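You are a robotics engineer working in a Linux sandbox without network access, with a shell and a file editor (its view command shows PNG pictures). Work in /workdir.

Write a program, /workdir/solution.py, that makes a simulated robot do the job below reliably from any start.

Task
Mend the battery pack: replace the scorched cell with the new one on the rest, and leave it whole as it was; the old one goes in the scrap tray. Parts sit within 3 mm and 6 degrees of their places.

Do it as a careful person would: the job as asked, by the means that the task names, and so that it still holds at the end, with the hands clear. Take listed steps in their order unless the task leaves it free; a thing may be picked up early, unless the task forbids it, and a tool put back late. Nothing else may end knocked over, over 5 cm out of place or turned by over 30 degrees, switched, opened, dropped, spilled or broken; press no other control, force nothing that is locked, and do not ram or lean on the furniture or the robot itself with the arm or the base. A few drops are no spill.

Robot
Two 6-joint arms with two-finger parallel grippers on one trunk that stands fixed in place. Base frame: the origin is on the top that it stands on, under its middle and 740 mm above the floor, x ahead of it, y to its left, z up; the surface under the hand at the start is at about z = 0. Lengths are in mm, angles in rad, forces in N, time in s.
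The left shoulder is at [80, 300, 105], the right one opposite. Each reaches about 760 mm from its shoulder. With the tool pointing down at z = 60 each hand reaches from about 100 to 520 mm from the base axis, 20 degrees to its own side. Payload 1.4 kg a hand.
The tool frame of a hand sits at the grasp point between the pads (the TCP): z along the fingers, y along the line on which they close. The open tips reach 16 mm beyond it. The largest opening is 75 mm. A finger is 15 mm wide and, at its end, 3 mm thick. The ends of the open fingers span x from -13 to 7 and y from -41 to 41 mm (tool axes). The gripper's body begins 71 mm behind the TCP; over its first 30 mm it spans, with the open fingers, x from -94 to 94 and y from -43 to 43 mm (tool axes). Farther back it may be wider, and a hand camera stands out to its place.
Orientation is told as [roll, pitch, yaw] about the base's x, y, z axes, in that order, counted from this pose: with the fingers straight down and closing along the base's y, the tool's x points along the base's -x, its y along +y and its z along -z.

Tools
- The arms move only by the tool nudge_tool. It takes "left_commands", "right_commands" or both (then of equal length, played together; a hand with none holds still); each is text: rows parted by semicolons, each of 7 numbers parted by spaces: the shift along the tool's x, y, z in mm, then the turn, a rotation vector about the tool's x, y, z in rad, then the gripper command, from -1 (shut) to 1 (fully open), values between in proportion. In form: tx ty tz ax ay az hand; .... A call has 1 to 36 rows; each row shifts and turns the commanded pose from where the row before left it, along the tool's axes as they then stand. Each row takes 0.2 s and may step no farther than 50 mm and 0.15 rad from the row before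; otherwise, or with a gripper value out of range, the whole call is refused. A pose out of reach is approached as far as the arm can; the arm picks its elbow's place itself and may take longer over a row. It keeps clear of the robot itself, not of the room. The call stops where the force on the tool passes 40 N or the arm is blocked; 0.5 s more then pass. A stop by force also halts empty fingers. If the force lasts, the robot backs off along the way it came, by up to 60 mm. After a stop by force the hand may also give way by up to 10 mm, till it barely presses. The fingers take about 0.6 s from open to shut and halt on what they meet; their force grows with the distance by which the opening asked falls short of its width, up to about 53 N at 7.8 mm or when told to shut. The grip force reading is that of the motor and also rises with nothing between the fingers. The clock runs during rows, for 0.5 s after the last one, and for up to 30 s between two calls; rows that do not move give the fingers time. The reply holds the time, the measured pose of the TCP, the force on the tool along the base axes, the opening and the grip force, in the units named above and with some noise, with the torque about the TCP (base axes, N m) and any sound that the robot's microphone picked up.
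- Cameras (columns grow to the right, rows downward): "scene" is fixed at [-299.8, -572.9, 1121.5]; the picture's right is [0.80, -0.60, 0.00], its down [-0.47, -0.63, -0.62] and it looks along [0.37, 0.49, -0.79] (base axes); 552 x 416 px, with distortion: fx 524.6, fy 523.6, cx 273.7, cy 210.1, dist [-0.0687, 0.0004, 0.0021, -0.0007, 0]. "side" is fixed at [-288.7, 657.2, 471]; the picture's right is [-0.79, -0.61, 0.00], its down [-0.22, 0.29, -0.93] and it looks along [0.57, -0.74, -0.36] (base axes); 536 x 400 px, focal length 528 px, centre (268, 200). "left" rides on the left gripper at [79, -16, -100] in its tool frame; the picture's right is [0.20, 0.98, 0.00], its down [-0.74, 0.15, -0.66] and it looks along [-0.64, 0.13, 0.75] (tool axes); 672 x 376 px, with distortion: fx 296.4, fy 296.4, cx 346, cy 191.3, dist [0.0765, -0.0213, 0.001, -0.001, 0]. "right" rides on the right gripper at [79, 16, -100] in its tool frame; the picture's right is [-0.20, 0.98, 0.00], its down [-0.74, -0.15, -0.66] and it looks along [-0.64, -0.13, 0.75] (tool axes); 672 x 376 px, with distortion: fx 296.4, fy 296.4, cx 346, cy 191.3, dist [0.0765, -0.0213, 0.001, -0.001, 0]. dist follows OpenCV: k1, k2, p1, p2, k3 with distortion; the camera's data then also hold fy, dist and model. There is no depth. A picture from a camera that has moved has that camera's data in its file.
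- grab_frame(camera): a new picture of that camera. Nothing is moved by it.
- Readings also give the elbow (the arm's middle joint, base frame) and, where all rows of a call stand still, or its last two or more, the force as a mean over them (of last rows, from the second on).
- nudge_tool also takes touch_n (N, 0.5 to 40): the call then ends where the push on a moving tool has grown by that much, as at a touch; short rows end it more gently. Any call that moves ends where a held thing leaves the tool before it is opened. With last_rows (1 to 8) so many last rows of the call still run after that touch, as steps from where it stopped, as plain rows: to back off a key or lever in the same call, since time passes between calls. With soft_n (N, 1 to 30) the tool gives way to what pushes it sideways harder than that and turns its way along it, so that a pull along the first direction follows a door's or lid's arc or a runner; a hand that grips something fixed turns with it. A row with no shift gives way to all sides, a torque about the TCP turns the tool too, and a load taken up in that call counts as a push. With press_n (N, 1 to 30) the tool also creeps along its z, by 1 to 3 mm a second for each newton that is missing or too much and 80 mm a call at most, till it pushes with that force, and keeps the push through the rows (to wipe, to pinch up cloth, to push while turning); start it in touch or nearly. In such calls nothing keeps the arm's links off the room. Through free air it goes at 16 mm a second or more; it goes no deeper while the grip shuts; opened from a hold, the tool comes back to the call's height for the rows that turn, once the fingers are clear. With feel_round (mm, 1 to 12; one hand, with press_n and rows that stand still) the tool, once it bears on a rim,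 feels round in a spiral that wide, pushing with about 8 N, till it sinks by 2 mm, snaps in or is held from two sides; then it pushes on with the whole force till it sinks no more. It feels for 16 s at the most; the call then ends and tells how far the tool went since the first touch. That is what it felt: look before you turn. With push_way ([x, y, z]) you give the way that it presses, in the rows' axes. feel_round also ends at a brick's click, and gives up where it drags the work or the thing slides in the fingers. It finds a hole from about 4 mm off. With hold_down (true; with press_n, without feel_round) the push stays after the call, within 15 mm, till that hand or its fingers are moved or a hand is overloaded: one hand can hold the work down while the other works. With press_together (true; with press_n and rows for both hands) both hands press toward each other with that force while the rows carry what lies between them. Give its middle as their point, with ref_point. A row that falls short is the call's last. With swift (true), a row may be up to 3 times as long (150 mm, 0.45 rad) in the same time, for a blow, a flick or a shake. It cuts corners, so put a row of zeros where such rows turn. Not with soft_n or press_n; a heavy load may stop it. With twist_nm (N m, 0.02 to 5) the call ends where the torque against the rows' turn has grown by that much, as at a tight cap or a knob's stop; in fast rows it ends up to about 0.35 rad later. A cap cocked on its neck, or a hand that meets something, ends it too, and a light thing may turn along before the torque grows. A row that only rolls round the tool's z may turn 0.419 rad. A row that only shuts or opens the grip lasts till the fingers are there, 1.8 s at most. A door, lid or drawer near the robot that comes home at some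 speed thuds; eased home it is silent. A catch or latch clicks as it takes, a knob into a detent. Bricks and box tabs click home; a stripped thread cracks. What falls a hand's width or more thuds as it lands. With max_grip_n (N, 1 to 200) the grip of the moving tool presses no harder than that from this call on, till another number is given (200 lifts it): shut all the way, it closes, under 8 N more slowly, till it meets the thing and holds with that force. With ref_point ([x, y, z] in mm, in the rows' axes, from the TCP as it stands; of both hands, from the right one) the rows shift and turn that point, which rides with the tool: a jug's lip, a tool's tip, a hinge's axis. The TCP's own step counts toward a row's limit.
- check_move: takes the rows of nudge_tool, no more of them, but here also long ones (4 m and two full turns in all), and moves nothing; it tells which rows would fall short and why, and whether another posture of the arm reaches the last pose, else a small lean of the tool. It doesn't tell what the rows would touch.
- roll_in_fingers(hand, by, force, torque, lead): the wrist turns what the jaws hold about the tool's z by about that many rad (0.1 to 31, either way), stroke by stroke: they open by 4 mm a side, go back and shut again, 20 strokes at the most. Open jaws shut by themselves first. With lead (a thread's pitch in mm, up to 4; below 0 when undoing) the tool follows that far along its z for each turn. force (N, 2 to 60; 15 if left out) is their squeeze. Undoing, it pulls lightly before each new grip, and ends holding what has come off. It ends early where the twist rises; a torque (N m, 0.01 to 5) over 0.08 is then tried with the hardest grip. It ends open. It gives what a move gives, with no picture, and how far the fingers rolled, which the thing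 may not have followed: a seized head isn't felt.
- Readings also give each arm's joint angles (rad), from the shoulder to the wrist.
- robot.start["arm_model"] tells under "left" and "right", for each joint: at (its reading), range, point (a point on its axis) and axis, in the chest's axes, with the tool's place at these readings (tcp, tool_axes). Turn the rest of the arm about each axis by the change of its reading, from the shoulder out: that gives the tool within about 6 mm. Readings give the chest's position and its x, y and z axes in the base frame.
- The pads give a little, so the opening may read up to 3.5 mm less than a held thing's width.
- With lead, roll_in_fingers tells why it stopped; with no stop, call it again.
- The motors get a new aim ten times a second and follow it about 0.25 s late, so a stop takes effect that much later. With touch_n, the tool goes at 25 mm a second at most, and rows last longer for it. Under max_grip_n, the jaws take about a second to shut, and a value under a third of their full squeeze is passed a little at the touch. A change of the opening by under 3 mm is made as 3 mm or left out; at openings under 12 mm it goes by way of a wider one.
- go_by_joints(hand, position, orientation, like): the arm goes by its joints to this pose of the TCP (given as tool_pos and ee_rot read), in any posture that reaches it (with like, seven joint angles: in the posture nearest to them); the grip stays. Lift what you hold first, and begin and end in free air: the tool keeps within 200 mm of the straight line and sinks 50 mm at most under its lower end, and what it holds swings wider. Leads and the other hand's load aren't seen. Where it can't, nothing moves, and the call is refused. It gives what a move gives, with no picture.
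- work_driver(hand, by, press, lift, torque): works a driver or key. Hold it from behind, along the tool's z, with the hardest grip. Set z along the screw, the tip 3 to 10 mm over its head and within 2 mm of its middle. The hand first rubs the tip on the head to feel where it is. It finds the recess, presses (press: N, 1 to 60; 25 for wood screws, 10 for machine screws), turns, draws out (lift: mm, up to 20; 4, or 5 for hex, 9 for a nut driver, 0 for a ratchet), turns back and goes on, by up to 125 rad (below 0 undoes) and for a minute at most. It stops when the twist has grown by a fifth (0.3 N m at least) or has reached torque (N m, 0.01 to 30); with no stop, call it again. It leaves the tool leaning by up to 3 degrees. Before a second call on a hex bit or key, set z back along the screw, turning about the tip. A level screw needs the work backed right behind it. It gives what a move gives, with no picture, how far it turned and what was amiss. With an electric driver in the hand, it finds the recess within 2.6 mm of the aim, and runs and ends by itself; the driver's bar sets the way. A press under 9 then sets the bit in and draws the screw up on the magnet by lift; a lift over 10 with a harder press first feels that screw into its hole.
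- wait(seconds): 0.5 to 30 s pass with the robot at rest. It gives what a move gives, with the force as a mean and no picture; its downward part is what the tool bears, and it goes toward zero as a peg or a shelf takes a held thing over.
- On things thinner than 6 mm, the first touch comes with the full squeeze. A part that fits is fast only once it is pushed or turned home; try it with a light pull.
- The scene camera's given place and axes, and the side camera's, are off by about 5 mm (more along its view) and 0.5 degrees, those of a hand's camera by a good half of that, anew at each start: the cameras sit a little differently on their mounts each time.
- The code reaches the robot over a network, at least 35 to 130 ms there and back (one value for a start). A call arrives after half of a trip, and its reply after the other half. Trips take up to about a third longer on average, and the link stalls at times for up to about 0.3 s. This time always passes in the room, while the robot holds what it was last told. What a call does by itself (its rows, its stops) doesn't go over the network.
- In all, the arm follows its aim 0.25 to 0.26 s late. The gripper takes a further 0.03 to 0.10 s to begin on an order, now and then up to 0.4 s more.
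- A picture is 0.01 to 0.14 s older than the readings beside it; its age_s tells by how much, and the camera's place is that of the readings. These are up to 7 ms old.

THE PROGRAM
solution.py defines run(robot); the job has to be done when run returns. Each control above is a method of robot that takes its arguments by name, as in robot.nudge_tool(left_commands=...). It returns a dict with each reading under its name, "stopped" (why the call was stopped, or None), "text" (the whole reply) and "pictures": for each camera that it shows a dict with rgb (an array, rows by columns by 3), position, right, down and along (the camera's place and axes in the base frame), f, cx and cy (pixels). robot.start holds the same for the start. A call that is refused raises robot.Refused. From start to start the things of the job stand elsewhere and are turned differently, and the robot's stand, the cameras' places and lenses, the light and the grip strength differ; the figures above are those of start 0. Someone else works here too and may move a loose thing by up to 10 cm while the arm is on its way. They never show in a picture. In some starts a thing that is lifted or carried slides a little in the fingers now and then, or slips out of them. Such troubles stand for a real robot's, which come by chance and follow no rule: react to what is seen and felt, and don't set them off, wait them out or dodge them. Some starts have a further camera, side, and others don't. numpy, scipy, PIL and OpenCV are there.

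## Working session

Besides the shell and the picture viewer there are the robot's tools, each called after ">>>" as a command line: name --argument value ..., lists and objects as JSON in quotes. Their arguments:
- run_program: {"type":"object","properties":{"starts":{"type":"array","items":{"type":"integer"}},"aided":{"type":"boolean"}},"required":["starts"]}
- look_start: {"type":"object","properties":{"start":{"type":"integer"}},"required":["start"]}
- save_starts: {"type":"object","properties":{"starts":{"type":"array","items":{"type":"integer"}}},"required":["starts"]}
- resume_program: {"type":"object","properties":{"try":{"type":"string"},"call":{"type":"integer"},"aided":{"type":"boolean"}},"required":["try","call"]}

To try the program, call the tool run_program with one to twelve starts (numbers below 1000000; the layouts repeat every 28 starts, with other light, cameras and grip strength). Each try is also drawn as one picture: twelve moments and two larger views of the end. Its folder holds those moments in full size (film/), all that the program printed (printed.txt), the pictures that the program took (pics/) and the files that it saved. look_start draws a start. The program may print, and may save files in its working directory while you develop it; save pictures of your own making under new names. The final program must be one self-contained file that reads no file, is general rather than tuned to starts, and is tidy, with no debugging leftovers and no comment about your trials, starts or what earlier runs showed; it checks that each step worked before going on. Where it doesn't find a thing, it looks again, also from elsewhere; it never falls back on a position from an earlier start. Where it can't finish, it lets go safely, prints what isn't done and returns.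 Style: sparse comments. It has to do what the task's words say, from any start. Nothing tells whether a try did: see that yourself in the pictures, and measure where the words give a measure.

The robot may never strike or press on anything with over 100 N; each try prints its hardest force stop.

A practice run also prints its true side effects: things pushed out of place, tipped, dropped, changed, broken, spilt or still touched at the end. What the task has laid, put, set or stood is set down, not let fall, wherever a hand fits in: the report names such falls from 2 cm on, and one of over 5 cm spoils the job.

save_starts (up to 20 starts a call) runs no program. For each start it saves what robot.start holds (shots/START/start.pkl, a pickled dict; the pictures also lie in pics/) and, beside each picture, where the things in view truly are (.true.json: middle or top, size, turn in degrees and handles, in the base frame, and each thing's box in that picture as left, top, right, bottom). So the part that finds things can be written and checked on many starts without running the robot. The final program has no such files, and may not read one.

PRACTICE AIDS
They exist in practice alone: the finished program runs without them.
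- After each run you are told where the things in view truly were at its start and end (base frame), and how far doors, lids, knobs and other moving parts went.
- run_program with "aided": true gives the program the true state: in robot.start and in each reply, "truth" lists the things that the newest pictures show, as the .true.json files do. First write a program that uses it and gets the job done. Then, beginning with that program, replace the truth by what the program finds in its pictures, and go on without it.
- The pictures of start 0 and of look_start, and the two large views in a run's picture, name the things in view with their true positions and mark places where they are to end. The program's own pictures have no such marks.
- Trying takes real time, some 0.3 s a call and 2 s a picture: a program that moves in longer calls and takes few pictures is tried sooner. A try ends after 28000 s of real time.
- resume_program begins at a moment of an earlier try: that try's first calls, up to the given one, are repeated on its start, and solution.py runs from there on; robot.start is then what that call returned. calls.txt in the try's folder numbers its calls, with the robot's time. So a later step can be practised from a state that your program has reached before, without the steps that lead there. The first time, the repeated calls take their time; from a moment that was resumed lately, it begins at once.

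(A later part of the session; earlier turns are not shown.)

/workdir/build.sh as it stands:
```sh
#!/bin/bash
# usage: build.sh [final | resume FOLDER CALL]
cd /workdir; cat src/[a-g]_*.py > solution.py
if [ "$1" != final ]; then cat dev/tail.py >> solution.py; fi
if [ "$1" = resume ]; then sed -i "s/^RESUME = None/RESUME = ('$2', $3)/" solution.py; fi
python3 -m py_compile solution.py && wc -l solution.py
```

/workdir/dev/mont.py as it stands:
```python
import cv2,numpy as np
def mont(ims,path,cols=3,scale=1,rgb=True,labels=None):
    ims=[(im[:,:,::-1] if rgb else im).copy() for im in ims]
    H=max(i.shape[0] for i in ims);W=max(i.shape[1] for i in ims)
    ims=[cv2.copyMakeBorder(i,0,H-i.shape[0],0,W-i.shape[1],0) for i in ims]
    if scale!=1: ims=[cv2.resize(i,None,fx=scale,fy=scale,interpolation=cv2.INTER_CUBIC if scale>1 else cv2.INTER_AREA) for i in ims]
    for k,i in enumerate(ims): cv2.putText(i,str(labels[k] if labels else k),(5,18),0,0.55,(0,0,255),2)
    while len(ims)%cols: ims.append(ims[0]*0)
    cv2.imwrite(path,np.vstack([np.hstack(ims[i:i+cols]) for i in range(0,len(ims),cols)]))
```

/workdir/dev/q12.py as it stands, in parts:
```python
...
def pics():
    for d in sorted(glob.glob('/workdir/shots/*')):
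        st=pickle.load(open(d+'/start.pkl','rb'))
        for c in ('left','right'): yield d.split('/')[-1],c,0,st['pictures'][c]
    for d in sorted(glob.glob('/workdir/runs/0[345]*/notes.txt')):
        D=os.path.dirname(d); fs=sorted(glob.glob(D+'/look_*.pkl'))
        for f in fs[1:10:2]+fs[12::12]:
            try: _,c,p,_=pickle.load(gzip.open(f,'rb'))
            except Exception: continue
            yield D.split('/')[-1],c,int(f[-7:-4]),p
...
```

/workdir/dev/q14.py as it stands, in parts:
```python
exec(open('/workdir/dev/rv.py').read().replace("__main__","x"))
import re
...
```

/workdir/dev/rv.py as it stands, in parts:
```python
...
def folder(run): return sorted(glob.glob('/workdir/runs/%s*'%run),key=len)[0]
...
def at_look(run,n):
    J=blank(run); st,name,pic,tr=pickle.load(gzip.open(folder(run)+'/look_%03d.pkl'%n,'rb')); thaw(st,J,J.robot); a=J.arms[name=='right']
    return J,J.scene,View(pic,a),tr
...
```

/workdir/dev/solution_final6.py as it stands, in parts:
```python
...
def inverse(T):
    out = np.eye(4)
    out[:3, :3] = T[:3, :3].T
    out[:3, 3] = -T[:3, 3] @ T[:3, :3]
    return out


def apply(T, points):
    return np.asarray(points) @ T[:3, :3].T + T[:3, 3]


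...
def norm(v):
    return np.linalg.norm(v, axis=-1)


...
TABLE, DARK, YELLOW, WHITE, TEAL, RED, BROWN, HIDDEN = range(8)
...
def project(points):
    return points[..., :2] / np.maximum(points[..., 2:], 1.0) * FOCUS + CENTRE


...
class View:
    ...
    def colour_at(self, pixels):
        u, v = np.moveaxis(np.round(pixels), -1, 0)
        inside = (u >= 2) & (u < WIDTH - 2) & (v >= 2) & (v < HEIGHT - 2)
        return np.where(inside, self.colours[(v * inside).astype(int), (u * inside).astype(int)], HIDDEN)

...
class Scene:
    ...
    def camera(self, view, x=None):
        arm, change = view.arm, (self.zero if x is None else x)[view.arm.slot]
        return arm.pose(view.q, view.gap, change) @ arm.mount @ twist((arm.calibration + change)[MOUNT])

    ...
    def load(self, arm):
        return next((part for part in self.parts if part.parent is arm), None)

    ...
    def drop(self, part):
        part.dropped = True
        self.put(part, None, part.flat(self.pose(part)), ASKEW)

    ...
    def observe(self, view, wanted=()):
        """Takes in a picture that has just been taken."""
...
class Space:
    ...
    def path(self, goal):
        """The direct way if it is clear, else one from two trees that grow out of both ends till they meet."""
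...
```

View /workdir/v/a.png

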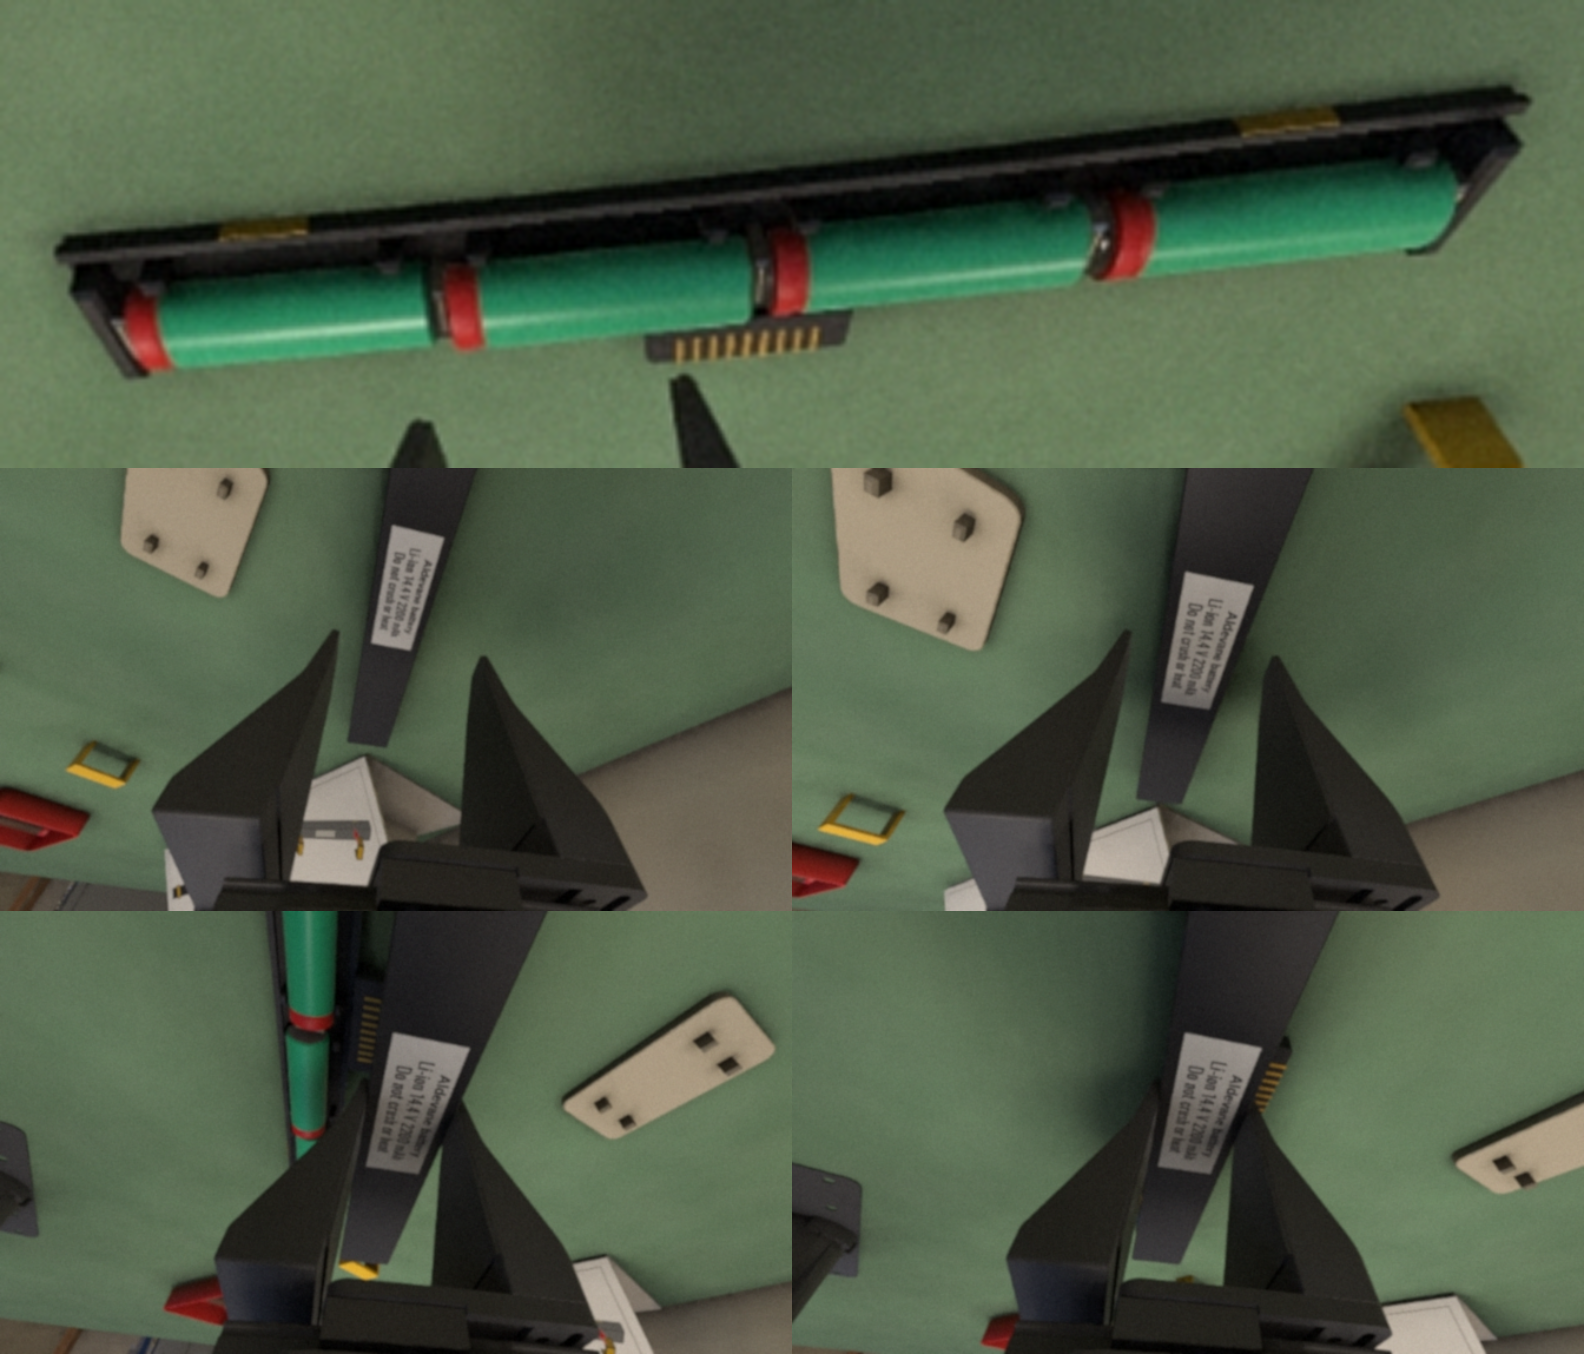

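```bash
cd /workdir && tail -3 runs/068_start3041/calls.txt; cat > solution.py <<'E'
def run(robot):
    for cam in ('right', 'left', 'scene'):
        r = robot.grab_frame(camera=cam)
        print(cam, [(t['name'], t.get('centre'), t.get('yaw'), t.get('size')) for t in r.get('truth', []) if any(k in t['name'] for k in ('cell', 'lid', 'shell', 'pack'))])
E
```

```text
344 690.1 s nudge_tool
345 690.2 s grab_frame
346 694.9 s nudge_tool
```

>>> resume_program --try "068_start3041" --call 259 --aided true

```text
start 3041: the program ran to its end; ended at 566 s after 3 calls; force stops 0; side effects: pack lid is still touched; picture: runs/069_start3041/film.png
truly, at the start (base frame, mm): battery shell middle [282.0, -156.0, 8.0], turned -94.0 degrees; cell middle [305.0, 143.0, 9.0], turned -160.0 degrees; battery lid middle [276.0, -155.0, 15.0], turned -94.0 degrees; lid clip middle [283.0, -52.0, 15.0], turned -94.0 degrees; lid clip middle [268.0, -259.0, 15.0], turned -94.0 degrees; scrap tray top [286.0, -439.0, 4.0], turned -115.0 degrees; orange keycap middle [331.0, 322.0, 12.0], turned -90.0 degrees; thumb nut middle [390.0, 380.0, 12.0], turned 0.0 degrees; switch plate middle [450.0, 380.0, 16.0], turned -90.0 degrees; keycap board middle [365.0, 380.0, 7.0], turned -90.0 degrees; purple keycap middle [331.0, 380.0, 12.0], turned -90.0 degrees; red keycap middle [273.0, 322.0, 12.0], turned -90.0 degrees; leaflet middle [588.0, -308.0, 133.0], turned -104.0 degrees; blue keycap middle [273.0, 380.0, 12.0], turned -90.0 degrees; green keycap middle [331.0, 438.0, 12.0], turned -90.0 degrees; scrap tray middle [286.0, -439.0, 14.0], turned -115.0 degrees
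truly, at the end (base frame, mm): battery shell middle [215.0, -8.0, 8.0], turned -67.0 degrees; cell middle [168.0, 84.0, 12.0], turned -67.0 degrees; cell middle [196.0, 21.0, 12.0], turned -66.0 degrees; cell middle [222.0, -43.0, 15.0], turned -67.0 degrees; cell middle [251.0, -106.0, 12.0], turned -67.0 degrees; battery lid middle [252.0, 7.0, 51.0], turned -67.0 degrees; lid clip middle [230.0, 210.0, 13.0], turned -67.0 degrees; lid clip middle [356.0, -226.0, 13.0], turned -112.0 degrees; scorched cell middle [284.0, -438.0, 13.0], turned -26.0 degrees; scrap tray top [286.0, -439.0, 4.0], turned -115.0 degrees; rest middle [370.0, 60.0, 7.0], turned -90.0 degrees; red keycap middle [273.0, 322.0, 12.0], turned -90.0 degrees; orange keycap middle [331.0, 322.0, 12.0], turned -90.0 degrees; blue keycap middle [273.0, 380.0, 12.0], turned -90.0 degrees; purple keycap middle [331.0, 380.0, 12.0], turned -90.0 degrees; keycap board middle [365.0, 380.0, 7.0], turned -90.0 degrees
right [('battery shell', [215.0, -8.0, 8.0], -67.0, [296.0, 47.0, 16.0]), ('cell', [196.0, 21.0, 12.0], -66.0, [65.0, 18.0, 18.0]), ('cell', [222.0, -43.0, 15.0], -67.0, [65.0, 18.0, 18.0]), ('cell', [251.0, -106.0, 12.0], -67.0, [65.0, 18.0, 18.0]), ('battery lid', [252.0, 7.0, 51.0], -67.0, [296.0, 34.0, 19.0]), ('lid clip', [230.0, 210.0, 13.0], -67.0, [18.0, 41.0, 26.0]), ('lid clip', [356.0, -226.0, 13.0], -112.0, [18.0, 41.0, 26.0]), ('scorched cell', [284.0, -438.0, 13.0], -26.0, [65.0, 18.0, 18.0])]
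left [('battery shell', [215.0, -8.0, 8.0], -67.0, [296.0, 47.0, 16.0]), ('cell', [196.0, 21.0, 12.0], -66.0, [65.0, 18.0, 18.0]), ('cell', [222.0, -43.0, 15.0], -67.0, [65.0, 18.0, 18.0]), ('cell', [251.0, -106.0, 12.0], -67.0, [65.0, 18.0, 18.0]), ('battery lid', [252.0, 7.0, 51.0], -67.0, [296.0, 34.0, 19.0]), ('lid clip', [230.0, 210.0, 13.0], -67.0, [18.0, 41.0, 26.0]), ('lid clip', [356.0, -226.0, 13.0], -112.0, [18.0, 41.0, 26.0]), ('scorched cell', [284.0, -438.0, 13.0], -26.0, [65.0, 18.0, 18.0])]
scene [('battery shell', [215.0, -8.0, 8.0], -67.0, [296.0, 47.0, 16.0]), ('cell', [168.0, 84.0, 12.0], -67.0, [65.0, 18.0, 18.0]), ('cell', [196.0, 21.0, 12.0], -66.0, [65.0, 18.0, 18.0]), ('cell', [222.0, -43.0, 15.0], -67.0, [65.0, 18.0, 18.0]), ('cell', [251.0, -106.0, 12.0], -67.0, [65.0, 18.0, 18.0]), ('battery lid', [252.0, 7.0, 51.0], -67.0, [296.0, 34.0, 19.0]), ('lid clip', [230.0, 210.0, 13.0], -67.0, [18.0, 41.0, 26.0]), ('lid clip', [356.0, -226.0, 13.0], -112.0, [18.0, 41.0, 26.0]), ('scorched cell', [284.0, -438.0, 13.0], -26.0, [65.0, 18.0, 18.0])]
```

>>> resume_program --try "068_start3041" --call 243 --aided true

```text
start 3041: the program ran to its end; ended at 540 s after 3 calls; force stops 0; side effects: none; picture: runs/070_start3041/film.png
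truly, at the start (base frame, mm): battery shell middle [282.0, -156.0, 8.0], turned -94.0 degrees; cell middle [305.0, 143.0, 9.0], turned -160.0 degrees; battery lid middle [276.0, -155.0, 15.0], turned -94.0 degrees; lid clip middle [283.0, -52.0, 15.0], turned -94.0 degrees; lid clip middle [268.0, -259.0, 15.0], turned -94.0 degrees; scrap tray top [286.0, -439.0, 4.0], turned -115.0 degrees; orange keycap middle [331.0, 322.0, 12.0], turned -90.0 degrees; thumb nut middle [390.0, 380.0, 12.0], turned 0.0 degrees; switch plate middle [450.0, 380.0, 16.0], turned -90.0 degrees; keycap board middle [365.0, 380.0, 7.0], turned -90.0 degrees; purple keycap middle [331.0, 380.0, 12.0], turned -90.0 degrees; red keycap middle [273.0, 322.0, 12.0], turned -90.0 degrees; leaflet middle [588.0, -308.0, 133.0], turned -104.0 degrees; blue keycap middle [273.0, 380.0, 12.0], turned -90.0 degrees; green keycap middle [331.0, 438.0, 12.0], turned -90.0 degrees; scrap tray middle [286.0, -439.0, 14.0], turned -115.0 degrees
truly, at the end (base frame, mm): battery shell middle [215.0, -8.0, 8.0], turned -67.0 degrees; cell middle [168.0, 84.0, 12.0], turned -67.0 degrees; cell middle [196.0, 21.0, 12.0], turned -66.0 degrees; cell middle [222.0, -43.0, 15.0], turned -67.0 degrees; cell middle [251.0, -106.0, 12.0], turned -67.0 degrees; battery lid middle [472.0, 92.0, 9.0], turned -67.0 degrees; lid clip middle [230.0, 210.0, 13.0], turned -67.0 degrees; lid clip middle [356.0, -226.0, 13.0], turned -112.0 degrees; scorched cell middle [284.0, -438.0, 13.0], turned -26.0 degrees; scrap tray top [286.0, -439.0, 4.0], turned -115.0 degrees; rest middle [370.0, 60.0, 7.0], turned -90.0 degrees; scrap tray middle [286.0, -439.0, 14.0], turned -115.0 degrees; red keycap middle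 [273.0, 322.0, 12.0], turned -90.0 degrees; blue keycap middle [273.0, 380.0, 12.0], turned -90.0 degrees; orange keycap middle [331.0, 322.0, 12.0], turned -90.0 degrees; purple keycap middle [331.0, 380.0, 12.0], turned -90.0 degrees
right [('battery shell', [215.0, -8.0, 8.0], -67.0, [296.0, 47.0, 16.0]), ('cell', [168.0, 84.0, 12.0], -67.0, [65.0, 18.0, 18.0]), ('cell', [196.0, 21.0, 12.0], -66.0, [65.0, 18.0, 18.0]), ('cell', [222.0, -43.0, 15.0], -67.0, [65.0, 18.0, 18.0]), ('cell', [251.0, -106.0, 12.0], -67.0, [65.0, 18.0, 18.0]), ('battery lid', [472.0, 92.0, 9.0], -67.0, [296.0, 34.0, 19.0]), ('lid clip', [230.0, 210.0, 13.0], -67.0, [18.0, 41.0, 26.0]), ('lid clip', [356.0, -226.0, 13.0], -112.0, [18.0, 41.0, 26.0])]
left [('battery shell', [215.0, -8.0, 8.0], -67.0, [296.0, 47.0, 16.0]), ('cell', [168.0, 84.0, 12.0], -67.0, [65.0, 18.0, 18.0]), ('cell', [196.0, 21.0, 12.0], -66.0, [65.0, 18.0, 18.0]), ('cell', [222.0, -43.0, 15.0], -67.0, [65.0, 18.0, 18.0]), ('cell', [251.0, -106.0, 12.0], -67.0, [65.0, 18.0, 18.0]), ('battery lid', [472.0, 92.0, 9.0], -67.0, [296.0, 34.0, 19.0]), ('lid clip', [230.0, 210.0, 13.0], -67.0, [18.0, 41.0, 26.0]), ('lid clip', [356.0, -226.0, 13.0], -112.0, [18.0, 41.0, 26.0])]
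scene [('battery shell', [215.0, -8.0, 8.0], -67.0, [296.0, 47.0, 16.0]), ('cell', [168.0, 84.0, 12.0], -67.0, [65.0, 18.0, 18.0]), ('cell', [196.0, 21.0, 12.0], -66.0, [65.0, 18.0, 18.0]), ('cell', [222.0, -43.0, 15.0], -67.0, [65.0, 18.0, 18.0]), ('cell', [251.0, -106.0, 12.0], -67.0, [65.0, 18.0, 18.0]), ('battery lid', [472.0, 92.0, 9.0], -67.0, [296.0, 34.0, 19.0]), ('lid clip', [230.0, 210.0, 13.0], -67.0, [18.0, 41.0, 26.0]), ('lid clip', [356.0, -226.0, 13.0], -112.0, [18.0, 41.0, 26.0]), ('scorched cell', [284.0, -438.0, 13.0], -26.0, [65.0, 18.0, 18.0])]
```

```bash
cd /workdir && for r in runs/067_* runs/065_* runs/066_*; do [ -f $r/notes.txt ] || continue; echo "== $r"; awk '/press_in .* new cell/{f=1} f{print substr($0,1,170)} /STEP/{f=0}' $r/notes.txt | grep -v -e grip -e release -e settle ; done 2>/dev/null | head -150
```

```text
== runs/067_start6022
176 398.1 press_in left new cell T(-34,0,12|180,t0) 30
178 401.0   push l -10 [245.3 -74.6  27.2] F [-1.  1. 10.] other z 434.6 [ 0. -1.  2.]
179 402.2   push l -18 [245.5 -73.5  22.6] F [ 1. -3. 17.] other z 434.6 [ 0. -0.  2.]
180 403.4   push l -24 [245.2 -72.8  21.2] F [ 1. -2. 22.] other z 434.7 [ 0. -1.  2.]
181 404.6   push l -30 [244.6 -71.1  19.1] F [-1.  1. 25.] other z 434.7 [ 0. -1.  2.]
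182 406.0   push l -3 [245.6 -73.9  23.3] F [-0.  0.  7.] other z 434.7 [-0. -1.  1.]
185 411.0 check_new_cell
188 418.9   look r pack OK [-0.2 -2.5  0.1] [-0.2 -0.1  0.1] pack+conn+cell+cell+cell+new  0.78; scra 1.00; lid 0.99; clip 1.00; clip 1.00 0.3s cel(-3,1,1|-0)
188 418.9   misfit [-1.1  0.  -0.3 -1.1 -0.  -0.6]
188 418.9 STEP put on the lid
== runs/067_start6023
204 463.1 press_in right new cell T(-34,0,12|180,t0) 30
206 466.0   push r -10 [252.5 -44.1  26.6] F [1. 2. 9.] other z 462.7 [ 1.  0. -0.]
207 467.1   push r -18 [252.2 -43.7  23. ] F [ 2.  1. 14.] other z 462.7 [ 0.  1. -1.]
208 468.3   push r -24 [252.1 -43.5  18.9] F [ 1.  1. 21.] other z 462.7 [ 1.  1. -1.]
209 469.4   push r -30 [250.9 -45.   16.7] F [-1.  1. 24.] other z 462.7 [ 1. -0. -1.]
210 470.8   push r -3 [253.  -43.3  19.3] F [-0. -1.  7.] other z 462.7 [ 1.  0. -1.]
214 482.1 check_new_cell
216 485.4   look r pack OK [ 1.9  2.  -0.9] [ 0.1 -0.4 -0.1] pack+conn+cell+cell+cell+new  0.86; scra 0.99; scor 0.85; clip 1.00 0.3s cel(-10,-0,0|-2)
216 485.4   misfit [-0.7 -0.  -0.1 -0.7 -0.1 -1.3]
216 485.4 STEP put on the lid
== runs/067_start6025
216 452.9 press_in left new cell T(34,0,12|0,t0) 30
218 455.9   push l -10 [313.  203.7  27.3] F [ 2. -0.  8.] other z 428.7 [-0. -0.  0.]
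219 457.1   push l -18 [312.7 204.7  23.5] F [ 1. -1. 14.] other z 428.7 [ 0. -0.  1.]
220 458.3   push l -24 [310.4 205.2  21.6] F [ 1. -1. 19.] other z 428.7 [ 0. -0.  0.]
221 459.5   push l -30 [308.7 205.7  18.2] F [ 2. -1. 22.] other z 428.7 [ 0. -1.  0.]
222 460.9   push l -3 [313.3 204.6  23.4] F [-0.  0.  9.] other z 428.7 [-0.  1.  0.]
225 465.9 check_new_cell
227 469.7   look l pack OK [ 0.4 -1.8  1.1] [-0.2  0.   0.1] pack+conn+cell+cell+new  0.74; lid 1.00; clip 0.98 0.3s cel(-13,-1,0|0)
227 469.7   misfit [ 0.4  0.1 -0.6  0.4  0.1 -0.9]
227 469.7 STEP put on the lid
== runs/067_start6027
196 443.2 press_in left new cell T(-34,0,12|180,t0) 30
198 446.0   push l -10 [273.8  86.7  28.1] F [-1. -1.  9.] other z 449.2 [ 0. -0.  2.]
199 447.2   push l -18 [273.7  86.9  24.3] F [ 0. -1. 16.] other z 449.2 [0. 1. 2.]
200 448.4   push l -24 [273.6  87.1  23.8] F [-1.  0. 20.] other z 449.2 [-1. -0.  2.]
201 449.6   push l -30 [272.3  88.6  22.1] F [-0. -1. 26.] other z 449.2 [-0.  0.  2.]
202 451.1   push l -3 [274.1  86.7  24.7] F [-0.  0.  8.] other z 449.2 [0. 1. 2.]
205 456.1 check_new_cell
207 459.9   look l pack OK [-1.1  1.5 -0.4] [0.1 0.  0.3] pack+conn+cell+cell+cell+new  0.89; scra 1.00; lid 0.61; clip 1.00 0.3s cel(8,-2,1|0)
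207 459.9   misfit [-0.  -0.  -0.2 -0.   0.  -0.5]
207 459.9 STEP put on the lid
== runs/067_start6028
174 393.9 press_in left new cell T(34,0,12|0,t0) 30
176 396.9   push l -10 [201.4 -37.8  28.3] F [ 1. -2.  9.] other z 425.8 [0. 2. 2.]
177 398.3   push l -18 [200.9 -37.   21.7] F [ 1. -1. 16.] other z 425.8 [0. 1. 1.]
178 399.4   push l -24 [200.3 -36.4  20.6] F [ 1. -1. 22.] other z 425.8 [-0.  1.  1.]
179 400.7   push l -30 [199.3 -34.5  18.1] F [-1.  1. 25.] other z 425.8 [ 0. -0.  2.]
180 402.1   push l -3 [200.7 -37.4  22.1] F [ 1. -2.  7.] other z 425.6 [-1.  0.  1.]
183 407.3 check_new_cell
185 410.8   look l pack OK [-1.6  2.3 -0.3] [0.2 0.2 0.2] pack+conn+cell+cell+cell+new  0.87; scra 0.98; scor 0.82; lid 0.93; clip 1.00; clip 1.00 0.2s cel(-9,-2,0|-0)
185 410.8   misfit [-1.   0.1  0.7 -1.   0.2 -0.4]
185 410.8 STEP put on the lid
== runs/067_start6029
188 403.6 press_in left new cell T(34,0,12|0,t0) 30
190 406.6   push l -10 [295.8 -47.9  26.1] F [-0.  1.  8.] other z 424.2 [0. 0. 2.]
191 407.7   push l -18 [295.1 -47.9  21.5] F [ 0. -4. 14.] other z 424.2 [-0.  1.  2.]
192 408.9   push l -24 [294.5 -47.1  18. ] F [-0. -1. 20.] other z 424.2 [-0.  1.  1.]
193 410.1   push l -30 [292.9 -45.5  15.4] F [-0. -1. 24.] other z 424.2 [0. 1. 2.]
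194 411.4   push l -3 [295.  -48.6  19.7] F [ 2. -2.  6.] other z 424.0 [0. 1. 2.]
198 422.5 check_new_cell
201 430.8   look r pack OK [-0.5  2.5  1. ] [0.3 0.1 0.3] pack+conn+cell+cell+cell+new  0.86; scra 0.91; clip 0.95; clip 1.00 0.3s cel(-15,2,0|1)
201 430.8   misfit [-0.9  0.   0.2 -0.9 -0.   0.4]
201 430.8 STEP put on the lid
== runs/067_start6033
201 436.3 press_in left new cell T(34,0,12|0,t0) 30
203 439.0   push l -10 [284.1  19.3  27.5] F [ 0. -0.  9.] other z 445.7 [-1.  0.  3.]
204 440.2   push l -18 [284.2  20.4  22.7] F [ 2. -1. 16.] other z 445.7 [-1.  0.  2.]
205 441.5   push l -24 [283.1  22.1  20.6] F [ 0. -0. 20.] other z 445.7 [-1. -0.  2.]
206 442.7   push l -30 [281.9  23.1  16.6] F [ 1. -2. 25.] other z 445.7 [0. 0. 3.]
207 444.0   push l -3 [284.9  19.1  23. ] F [0. 1. 8.] other z 445.8 [-0.  1.  2.]
210 448.9 check_new_cell
212 454.6   look l pack OK [0.7 2.2 0.8] [ 0.3 -0.1  0.1] pack+conn+cell+cell+cell+new  0.87; scra 1.00; clip 1.00 0.3s cel(4,-0,1|-1)
212 454.6   misfit [-1.   0.1 -0.7 -1.   0.1 -0.2]
212 454.6 STEP put on the lid
== runs/067_start6034
198 424.6 press_in left new cell T(-34,0,12|180,t0) 30
200 427.5   push l -10 [219.8 -54.7  29. ] F [ 1. -2. 10.] other z 449.8 [ 0. -1.  2.]
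201 428.6   push l -18 [219.6 -52.8  23.8] F [ 1. -3. 16.] other z 449.6 [-0. -1.  2.]
202 429.8   push l -24 [219.7 -51.4  19.8] F [-1.  0. 20.] other z 449.7 [-0. -1.  3.]
203 430.9   push l -30 [218.6 -49.4  17.6] F [ 0. -2. 26.] other z 449.7 [ 0. -0.  2.]
204 432.3   push l -3 [219.9 -53.2  20.6] F [ 2. -2.  8.] other z 449.7 [ 0. -1.  2.]
208 443.3 check_new_cell
211 451.8   look r pack OK [-2.   4.2  1.3] [ 0.6  0.2 -0. ] pack+conn+cell+cell+cell+new  0.87; scra 0.95; scor 0.57; lid 0.89; clip 0.97; clip 0.88 0.2s cel(10,5,0|0)
211 451.8   misfit [-0.1 -0.  -0.4 -0.1 -0.  -0.4]
211 451.8 STEP put on the lid
== runs/067_start6036
191 433.1 press_in left new cell T(34,0,12|0,t0) 30
193 436.3   push l -10 [202.9 -76.8  31.6] F [ 0. -0.  8.] other z 447.5 [ 1. -0.  2.]
194 437.5   push l -18 [203.  -76.   26.6] F [-0. -0. 14.] other z 447.5 [-0. -2.  0.]
195 438.8   push l -24 [202.9 -75.1  23.1] F [ 0. -2. 22.] other z 447.5 [-1. -0.  0.]
196 440.0   push l -30 [202.5 -73.8  21.4] F [-0. -0. 25.] other z 447.5 [-0. -0.  0.]
197 441.4   push l -3 [203.  -76.1  25.2] F [ 1. -2.  6.] other z 447.5 [ 0. -1.  0.]
200 446.4 check_new_cell
202 449.8   look l pack OK [-0.6 -0.9  0.4] [-0.2  0.1  0.1] pack+conn+cell+cell+new  0.84; scra 0.81; clip 1.00 0.3s cel(3,6,1|1)
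202 449.8   misfit [-1.1 -0.2 -0.1 -1.1 -0.3  0.8]
202 449.8 STEP put on the lid
== runs/067_start6039
175 392.2 press_in left new cell T(34,0,12|0,t0) 30
177 395.0   push l -10 [285.  101.1  29.3] F [ 1.  1. 11.] other z 443.8 [-0.  0.  1.]
178 396.2   push l -18 [286.2 101.2  23.8] F [-1.  1. 15.] other z 443.8 [-0.  1.  0.]
179 397.5   push l -24 [286.  101.4  23.1] F [ 0. -1. 20.] other z 443.8 [0. 1. 1.]
180 398.7   push l -30 [284.9 102.5  21.6] F [-0.  0. 25.] other z 443.8 [-0. -0.  1.]
181 400.2   push l -3 [286.3 101.1  23.9] F [-1.  0.  6.] other z 443.7 [-0.  1.  2.]
184 405.3 check_new_cell
186 409.6   look l pack OK [-0.9  1.9  0.1] [ 0.1 -0.1 -0.2] pack+conn+cell+cell+cell+new  0.84; scra 1.00; lid 0.89 0.3s cel(7,2,0|-0)
186 409.6   misfit [-0.3  0.1 -0.7 -0.3  0.1 -0.8]
186 409.6 STEP put on the lid
== runs/067_start6041
202 449.6 press_in left new cell T(-34,0,12|180,t0) 30
204 452.6   push l -10 [224.4 -17.9  31. ] F [ 1. -2. 10.] other z 428.2 [0. 2. 1.]
205 453.8   push l -18 [224.6 -17.1  27.6] F [-1. -1. 15.] other z 428.2 [1. 1. 2.]
206 455.1   push l -24 [224.  -15.6  25.1] F [-1. -1. 22.] other z 428.2 [0. 1. 2.]
207 456.3   push l -30 [223.1 -13.7  20.7] F [-0. -1. 25.] other z 428.1 [-0.  1.  1.]
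208 457.7   push l -3 [224.4 -18.8  27.3] F [ 2. -1.  8.] other z 428.0 [-0.  1.  1.]
211 462.7 check_new_cell
213 465.3   look l pack OK [-1.8  1.6 -0.9] [0.  0.1 0.4] pack+conn+cell+cell+cell+new  0.81; scra 0.98; scor 0.68; clip 0.94 0.3s cel(-7,-1,1|-1)
213 465.3   misfit [ 1.   0.  -1.2 -0.1 -0.2 10.9]
213 465.3 SETBACK the new cell is not home
213 465.3 recover
213 465.3 withdraw
213 465.3 STEP press the new cell home
276 573.8 press_in left new cell T(-34,0,12|180,t0) 30
278 576.7   push l -10 [221.5 -21.2  28.7] F [ 1. -2.  8.] other z 428.1 [ 0. -0.  2.]
279 577.9   push l -18 [223.9 -20.5  23.9] F [-0. -1. 15.] other z 428.1 [-0.  1.  4.]
280 579.1   push l -24 [224.  -19.9  22.8] F [-0.  1. 21.] other z 428.1 [-0.  1.  3.]
281 580.3   push l -30 [224.  -19.9  22.6] F [-2.  1. 23.] other z 428.1 [-1.  0.  3.]
282 581.6   push l -3 [224.  -21.6  25.4] F [-0.  1.  4.] other z 428.1 [0. 0. 2.]
285 586.6 check_new_cell
287 593.3   look l pack OK [0.6 2.2 0.2] [ 0.2 -0.   0.3] pack+conn+cell+cell+cell+new  0.77; scra 0.95; clip 1.00 0.3s cel(-9,-1,1|-1)
287 593.3   misfit [ 0.  -0.  -0.6  0.  -0.1 -0.1]
287 593.3 STEP put on the lid
== runs/067_start6045
183 422.6 press_in left new cell T(-34,0,12|180,t0) 30
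185 425.4   push l -10 [229.1 -23.6  28.6] F [ 0. -1.  8.] other z 434.8 [-0. -1.  1.]
186 426.6   push l -18 [229.1 -23.8  23.6] F [ 1. -0. 17.] other z 434.8 [ 0. -0.  2.]
187 427.8   push l -24 [229.  -23.9  22.9] F [ 1. -4. 23.] other z 434.8 [ 1. -0.  2.]
188 429.0   push l -30 [227.9 -22.4  20.9] F [ 1. -1. 27.] other z 434.8 [0. 0. 1.]
189 430.4   push l -3 [228.4 -23.4  24. ] F [ 3. -6.  9.] other z 434.9 [0. 0. 2.]
192 435.5 check_new_cell
195 443.4   look r pack OK [ 0.8 -1.8  0.6] [-0.2 -0.1 -0.3] pack+conn+cell+cell+cell+new  0.81; lid 0.79 0.3s cel(-4,1,1|0)
195 443.4   misfit [-1.   0.  -0.5 -1.  -0.2  0.2]
195 443.4 STEP put on the lid
== runs/065_start4009
358 734.3 press_in left new cell T(-34,0,12|180,t0) 30
360 737.4   push l -10 [310.7 144.   28.8] F [ 1.  0. 10.] other z 433.1 [ 0. -1.  2.]
361 738.6   push l -18 [308.5 144.9  25.4] F [ 2. -2. 13.] other z 433.1 [0. 0. 1.]
362 739.8   push l -24 [307.1 145.9  22.3] F [ 2. -1. 17.] other z 433.0 [ 1. -0.  1.]
```

```bash
cd /workdir && cp -r src dev/src_bak11 && ./build.sh && cat dev/rv.py && cat dev/ed.py && cat src/c_view.py | sed -n 1,120p
```

```text
2132 solution.py
# helpers to look into a run
import sys,glob,pickle,os,time
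sys.path.insert(0,'/workdir/dev')
for f in sorted(glob.glob('/workdir/src/[a-g]_*.py')): exec(compile(open(f).read(),f,'exec'))
exec(open('/workdir/dev/tail.py').read())
from mont import mont
np.set_printoptions(precision=2,suppress=True,linewidth=200)
def folder(run): return sorted(glob.glob('/workdir/runs/%s*'%run),key=len)[0]
def calls(run): return {n:(k,kw,out) for n,k,kw,out in pickle.load(open(folder(run)+'/calls.pkl','rb'))}
class Fake:
    class Refused(Exception): pass
    def __init__(s,st): s.start=st
def blank(run): R=Fake(pickle.load(open(folder(run)+'/start.pkl','rb'))); return Job(R)
def at_look(run,n):
    J=blank(run); st,name,pic,tr=pickle.load(gzip.open(folder(run)+'/look_%03d.pkl'%n,'rb')); thaw(st,J,J.robot); a=J.arms[name=='right']
    return J,J.scene,View(pic,a),tr
def at_step(run,n):
    J=blank(run); thaw(pickle.load(gzip.open(folder(run)+'/step_%03d.pkl'%n,'rb')),J,J.robot); return J
def ovs(run,ns,cols=2,sc=1): mont([cv2.imread(folder(run)+'/ov_%03d.jpg'%n)[...,::-1] for n in ns],'/workdir/v/a.png',cols,sc)
if __name__=='__main__' and len(sys.argv)>2: ns=eval(sys.argv[2]); ovs(sys.argv[1],ns,2 if len(ns)<=6 else 3,1 if len(ns)<=6 else .7)
def extra(o): return [l[:330] for l in o['text'].split('\n') if not l.startswith(('left_','right_','chest','t:'))]
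def replay(run):
    """aim (as the rows add up from the last known pose) and reading per call"""
    C=calls(run); J=blank(run)
    for n,(k,kw,o) in C.items():
        if k=='nudge_tool' or k=='go_by_joints': yield n,k,kw,o,J.arms[('right_commands' in kw) or kw.get('hand')=='right']
def truth_at(run,n,words=('cell','clip','batt','tray')):
    tr=pickle.load(gzip.open(folder(run)+'/look_%03d.pkl'%n,'rb'))[3] or []
    return [(t['name'],t['centre'],t.get('yaw'),t.get('tilt')) for t in tr if 'centre' in t and any(w in t['name'] for w in words)]
def sub(f,a,b,n=1):
    f='/workdir/src/'+[x for x in __import__('os').listdir('/workdir/src') if x.startswith(f)][0]
    s=open(f).read(); assert s.count(a)>=1,(f,a); open(f,'w').write(s.replace(a,b) if n==0 else s.replace(a,b,n))
def between(f,a,b,new):
    f='/workdir/src/'+[x for x in __import__('os').listdir('/workdir/src') if x.startswith(f)][0]
    s=open(f).read(); i=s.index(a); j=s.index(b,i+1); open(f,'w').write(s[:i]+new+s[j:])
# ---------------------------------------------------------------- pictures

TABLE, DARK, YELLOW, WHITE, TEAL, RED, BROWN, HIDDEN = range(8)
PALETTE = np.array([[90, 125, 90], [55, 52, 58], [205, 160, 60], [200, 195, 190],
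                    [50, 160, 115], [170, 50, 50], [100, 65, 50]], np.float32)
SHADING = np.array([0.17, 0.17, 0.4, 0.1, 0.4, 0.4, 0.3])
WIDTH, HEIGHT, FOCUS, SUN_BLUR = 672, 376, 296.4, 25
CENTRE = np.array([335.5, 187.5])
# Outlines of the fingers and the gripper's body in the right camera, shut and fully open, from the centre.
HAND_OUTLINES = [
    ([(-5, -40), (-1, -39), (12, -3), (75, 81), (85, 109), (85, 190), (-10, 190), (-10, 157), (-10, 57), (-8, -16)],
     [(79, -57), (86, -55), (112, -20), (233, 70), (251, 97), (200, 190), (120, 190), (120, 157), (97, 57), (80, -31)]),
    ([(-3, -40), (-7, -39), (-20, -1), (-75, 89), (-100, 190), (5, 190), (5, 135), (0, -16)],
     [(-81, -25), (-87, -24), (-105, 14), (-185, 99), (-230, 190), (-60, 190), (-62, 135), (-73, -1)]),
    ([(-95, 135), (-20, 128), (20, 124), (135, 113), (160, 190), (-100, 190)],
     [(-225, 155), (-20, 130), (20, 126), (150, 120), (160, 190), (-230, 190)])]


def project(points):
    return points[..., :2] / np.maximum(points[..., 2:], 1.0) * FOCUS + CENTRE


def rays(pixels):
    return np.concatenate([(pixels - CENTRE) / FOCUS, np.ones_like(pixels[..., :1])], -1)


def tones(rgb):
    """Two hues, no stronger than the palette's, and, with less weight, the brightness."""
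    r, g, b = np.moveaxis(np.log(rgb + 6), -1, 0)
    return np.stack([np.clip(g - r, -1.25, 1.2), np.minimum(g - b, 1.05), 0.3 * np.log(rgb.mean(-1) + 6)], -1)


def contrast(first, second):
    """The mix of red, green and blue that tells two colours apart best, however they are shaded."""
    shades = PALETTE[[first, second]] * SHADING[[first, second], None]
    return np.linalg.solve(shades.T @ shades + 20 ** 2 * np.eye(3), PALETTE[second] - PALETTE[first])


TONES = tones(PALETTE)
CONTRASTS = np.array([[contrast(a, b) for b in range(HIDDEN)] for a in range(HIDDEN)])


class View:
    """A hand camera's picture, undistorted, evened out by the table's colour and sorted into colours."""

    def __init__(self, picture, arm):
        self.arm, self.q, self.gap, self.width = arm, arm.q, arm.gap, arm.width
        lens = np.array([[picture['f'], 0, picture['cx'] - 0.5],
                         [0, picture.get('fy', picture['f']), picture['cy'] - 0.5], [0, 0, 1]])
        pinhole = np.array([[FOCUS, 0, CENTRE[0]], [0, FOCUS, CENTRE[1]], [0, 0, 1]])
        maps = cv2.initUndistortRectifyMap(lens, np.array(picture.get('dist', [0] * 5), float), None, pinhole,
                                           (WIDTH, HEIGHT), cv2.CV_32FC1)
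        raw = np.asarray(picture['rgb'], np.float32)
        rgb = cv2.GaussianBlur(cv2.remap(raw, *maps, cv2.INTER_LINEAR), (0, 0), 0.7)
        self.border = cv2.remap(np.ones(raw.shape[:2], np.float32), *maps, cv2.INTER_LINEAR) < 0.99
        r, g, b = np.moveaxis(rgb, -1, 0)
        tint = (g + 6) / np.sqrt((r + 6) * (b + 6))
        green = (tint > 1.16) & (tint < 1.55) & (g > np.maximum(0.95 * r, b)) & (g > 30)
        if green.mean() > 0.025:
            arm.gain = PALETTE[TABLE] / np.median(rgb[green], 0)
        # Where red and green are both clipped, only the blue tells yellow from white.
        glare, blue = np.clip((np.array([np.minimum(r, g) - 233, b - 180]) / 20)[..., None], 0, 1)
        rgb *= arm.gain
        hue = blue * PALETTE[WHITE] + (1 - blue) * PALETTE[YELLOW]
        rgb += glare * (hue * rgb[..., 1:2] / hue[..., 1:2] - rgb)
        light = np.dstack([green * np.log(rgb[..., 1] / PALETTE[TABLE, 1] + 0.01), green])
        light = cv2.GaussianBlur(light.astype(np.float32), (0, 0), SUN_BLUR)
        self.rgb = rgb / np.exp(light[..., :1] / (light[..., 1:] + 0.01)).clip(1)
        smooth = tones(cv2.GaussianBlur(self.rgb, (0, 0), 0.8))
        self.colours = np.argmin([norm(smooth - tone) for tone in TONES], 0).astype(np.uint8)
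        self.colours[(self.colours == TABLE) & (smooth[..., 0] < 0.17)] = WHITE
        shadow = np.uint8((self.rgb[..., 1] < 80) & (smooth[..., 0] > 0.2))
        self.shadow = cv2.dilate(cv2.erode(shadow, np.ones((3, 3), np.uint8)), np.ones((7, 7), np.uint8))

    def hide(self, spheres, slip):
        """Blanks out the own hand, displaced by `slip` pixels, and spheres given in the camera's axes."""
        mask = self.border.astype(np.uint8)
        for shut, wide in HAND_OUTLINES:
            outline = np.add(shut, np.subtract(wide, shut) * self.width / 75) * [-self.arm.side, 1]
            cv2.fillPoly(mask, [np.int32(np.round(outline + CENTRE + slip))], 1)
        mask = cv2.dilate(mask, np.ones((7, 7), np.uint8))
        for *centre, radius in spheres:
            if centre[2] > radius and norm(centre[:2]) < 2.5 * centre[2]:
                stretch = (norm(centre) / centre[2]) ** 0.5
                cv2.circle(mask, project(np.array(centre)).astype(int).tolist(),
                           int(FOCUS * (radius + 2) / centre[2] * stretch), 1, -1)
        self.colours[mask > 0] = HIDDEN

    def colour_at(self, pixels):
        u, v = np.moveaxis(np.round(pixels), -1, 0)
        inside = (u >= 2) & (u < WIDTH - 2) & (v >= 2) & (v < HEIGHT - 2)
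        return np.where(inside, self.colours[(v * inside).astype(int), (u * inside).astype(int)], HIDDEN)

    def greenness(self, pixels):
        """The share of the pixels that is in view, and how much more green than red it is, times that share."""
        u, v = np.round(pixels[self.colour_at(pixels) != HIDDEN]).astype(int).T
        return np.array([len(u), tones(self.rgb[v, u])[:, 0].sum()]) / len(pixels)

    def in_shadow(self, pixels):
        return cv2.remap(self.shadow, pixels[None].astype(np.float32), None, cv2.INTER_NEAREST)[0] > 0

    def crossings(self, pixels, normals, sides, reach):
        """Along each normal, the best places where the expected two colours meet, and how well they do."""
        steps = np.arange(-2 * reach - 6, 2 * reach + 7) / 2
        lines = (pixels[:, None] + steps[:, None] * normals[:, None]).astype(np.float32)
        rgb = cv2.remap(self.rgb, lines, None, cv2.INTER_LINEAR, borderMode=cv2.BORDER_REPLICATE)
        slope = np.einsum('nsk,nk->ns', rgb[:, 7:-3] - rgb[:, 3:-7], CONTRASTS[sides[:, 0], sides[:, 1]]).clip(0)
        before, here, after = slope[:, :-2], slope[:, 1:-1], slope[:, 2:]
        tone, (first, second) = tones(rgb), TONES[sides.T][:, :, None]
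        apart = second - first
        low, high = tone[:, 1:-11], tone[:, 11:-1]
        change = np.sum((high - low) * apart, -1) / norm(apart) ** 2
        misfit = np.maximum(norm(low - first), norm(high - second)) / norm(apart)
        score = np.clip(4 * change - 1, 0, 1) * np.clip(3 - 3 * misfit, 0, 1) * ((here >= before) & (here > after))
        score *= (self.colour_at(lines[:, 6:-6]) != HIDDEN) * here / ndimage.maximum_filter1d(here + 1e-6, 9, 1)
        places = steps[6:-6] + 0.25 * (before - after) / np.minimum(before - 2 * here + after, -1e-6)
        best = np.argsort(-score, 1)[:, :4]
        return np.take_along_axis(places, best, 1), np.take_along_axis(score, best, 1)
```

```bash
cd /workdir && cat > dev/t_seated.py <<'E'
exec(open('/workdir/dev/rv.py').read().replace("__main__","x"))
res={'scorched cell':[], 'clip':[]}
for run in sorted(glob.glob('/workdir/runs/067_*')):
    run=os.path.basename(run); done={'scorched cell':0,'clip':0}
    for f in sorted(glob.glob(folder(run)+'/look_*.pkl')):
        n=int(f[-7:-4])
        if n<28 or n>175: continue
        J,S,v,tr=at_look(run,n)
        if S.shell.local is None or S.shell.parent or S.load(v.arm): continue
        for p in [S.old]+S.clips[:1]:
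            if p.parent is S.shell and done[p.name]<3:
                c=apply(inverse(S.camera(v)),S.pose(p)[:3,3])
                if c[2]<20 or v.colour_at(project(c))==HIDDEN: continue
                J,S,v,tr=at_look(run,n); p=S.old if p.name!='clip' else S.clips[0]
                done[p.name]+=1
                S.drop(p); t=time.time(); S.observe(v,[p])
                pose=inverse(S.pose(S.shell)@p.seat)@S.pose(p)
                ok=norm(pose[:3,3]*[1,1,.5])<7 and abs(pose[0,0])>.97
                res[p.name].append((p.seen is v,ok)); print(run[-4:],n,p.name,p.seen is v,ok,pose[:3,3].round(1),round(pose[0,0],3),'%.1fs'%(time.time()-t))
                break
for k,r in res.items(): print(k,len(r),'seen',sum(a for a,b in r),'seen&ok',sum(a and b for a,b in r))
E
timeout 550 python3 dev/t_seated.py | tail -80
```

```text
6022 39 clip True True [-1.4 -0.6 -1.1] 1.0 0.2s
6022 41 clip True True [-1.2 -0.6 -1.3] 1.0 0.2s
6022 46 clip False True [-1.4 -0.1 -2.3] 1.0 0.3s
6022 123 scorched cell True True [-0.3 -0.2 -0.1] 0.998 0.2s
6022 125 scorched cell True True [-2.1  0.8  1.9] 1.0 0.2s
6022 131 scorched cell True True [-0.5 -0.6 -2.9] 1.0 0.1s
6023 37 clip True True [-3.3  0.4 -2.1] 1.0 0.2s
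6023 40 clip True True [-0.7  0.5 -0.8] 1.0 0.1s
6023 42 clip True True [-0.6  0.2 -0.2] 1.0 0.1s
6023 123 scorched cell True True [ 0.1 -1.2 -1. ] 1.0 0.2s
6023 125 scorched cell True False [ 5.4 -3.8 -5.2] 0.999 0.2s
6023 129 scorched cell True True [1.  0.2 2.4] 0.999 0.2s
6025 28 clip True True [-0.1  0.1 -0.5] 0.999 0.1s
6025 39 clip True True [-4.3 -1.  -2.5] 0.999 0.2s
6025 41 clip True True [0.2 1.4 1.5] 1.0 0.1s
6025 127 scorched cell True True [-0.1  0.2  1.9] 0.998 0.2s
6025 129 scorched cell True True [-1.4 -0.   1. ] 0.999 0.1s
6025 138 scorched cell True True [-1.2  0.6 -5.3] 1.0 0.1s
6027 42 clip True True [-2.7  1.2 -4.1] 1.0 0.2s
6027 44 clip True True [-1.3  1.1 -2.7] 0.999 0.1s
6027 49 clip True True [ 0.4 -0.2  4.9] 0.997 0.1s
6027 120 scorched cell True True [-0.1 -0.8 -0.8] 0.997 0.2s
6027 122 scorched cell True True [ 1.5 -1.  -1.3] 1.0 0.2s
6027 127 scorched cell True True [-0.1 -0.4 -3. ] 0.999 0.1s
6028 45 clip True True [-0.9  0.1 -0.3] 1.0 0.2s
6028 47 clip True True [-3.4 -0.7 -2.4] 0.997 0.1s
6028 53 clip True True [-0.3  0.6  5.8] 0.996 0.1s
6028 124 scorched cell True True [-0.1  0.7 -1.2] 1.0 0.2s
6028 126 scorched cell True False [-31.4 -21.8  26.7] -0.985 0.4s
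6028 131 scorched cell True True [-3.7  0.8 -1.9] 1.0 0.2s
6029 48 clip True True [-2.8  2.3 -2.6] 1.0 0.1s
6029 53 clip True True [-0.5 -0.1  0.2] 0.999 0.2s
6029 55 clip True True [ 0.1  0.1 -0.4] 1.0 0.2s
6029 132 scorched cell True True [0.1 0.1 0.4] 1.0 0.2s
6029 134 scorched cell True True [-3.9  1.1  3.1] 1.0 0.2s
6029 140 scorched cell True True [-0.2  0.  -1.1] 0.999 0.2s
6033 28 clip True True [1.5 0.2 0.8] 0.999 0.1s
6033 38 clip True True [-2.8  0.1 -2. ] 0.998 0.2s
6033 40 clip True True [-1.6  2.1 -2.9] 0.999 0.1s
6033 124 scorched cell True True [-0.9  2.7 -3.9] 1.0 0.2s
6033 126 scorched cell True False [-13.2  -0.2   1.2] -0.996 0.4s
6033 131 scorched cell True True [-2.   0.1  0.1] 0.999 0.2s
6034 39 clip True True [-0.7 -0.1 -0.8] 0.999 0.2s
6034 41 clip True True [-0.3 -0.2 -0.9] 1.0 0.1s
6034 43 clip True True [-1.3  0.9 -1.6] 1.0 0.2s
6034 122 scorched cell True True [-4.7 -0.5 -0.6] 1.0 0.2s
6034 124 scorched cell True True [ 2.3 -2.8 -3.2] 1.0 0.1s
6034 129 scorched cell True True [1.9 0.1 2.5] 0.998 0.1s
6036 39 clip True True [ 2.3 -0.2  1.1] 0.997 0.2s
6036 41 clip True True [ 3.5 -2.2  3.6] 0.999 0.2s
6036 43 clip True True [ 1.6 -1.2  0.8] 0.999 0.1s
6036 125 scorched cell True True [-1.  -0.   0.5] 1.0 0.2s
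6036 127 scorched cell True True [-0.7 -0.8 -1.2] 0.992 0.2s
6036 132 scorched cell True True [-1.  -0.8 -6.6] 1.0 0.2s
6039 40 clip True True [-1.6  1.7 -1. ] 1.0 0.1s
6039 42 clip True True [-3.   2.4 -3.2] 0.999 0.1s
6039 47 clip True False [-11.7  -0.6  -1. ] 1.0 0.2s
6039 124 scorched cell True True [-0.4  1.5 -2. ] 1.0 0.2s
6039 126 scorched cell True False [ 5.   4.6 -6.2] 1.0 0.1s
6039 131 scorched cell True True [ 4.6 -0.5  4.3] 0.998 0.2s
6041 46 clip True True [-3.  -1.5 -3.8] 0.999 0.2s
6041 48 clip True True [-3.3 -1.8 -2.3] 0.999 0.1s
6041 53 clip True True [-0.7  0.8  6.2] 1.0 0.1s
6041 131 scorched cell True True [-4.1 -1.3  3.9] 0.998 0.2s
6041 133 scorched cell True False [-17.7   1.9  -2.5] -0.992 0.4s
6041 137 scorched cell True True [-0.1  0.2 -3.4] 0.999 0.2s
6045 40 clip True True [-1.8  0.3 -1.1] 1.0 0.2s
6045 42 clip True True [-2.6  0.8 -1.6] 0.998 0.2s
6045 47 clip True True [ 0.1 -0.   3.8] 0.995 0.1s
6045 122 scorched cell True True [ 0.8 -0.5 -1.1] 1.0 0.2s
6045 124 scorched cell True True [0.5 0.1 0.9] 0.999 0.2s
6045 129 scorched cell True True [-0.7 -0.6 -6.3] 0.994 0.2s
scorched cell 36 seen 36 seen&ok 31
clip 36 seen 35 seen&ok 34
```

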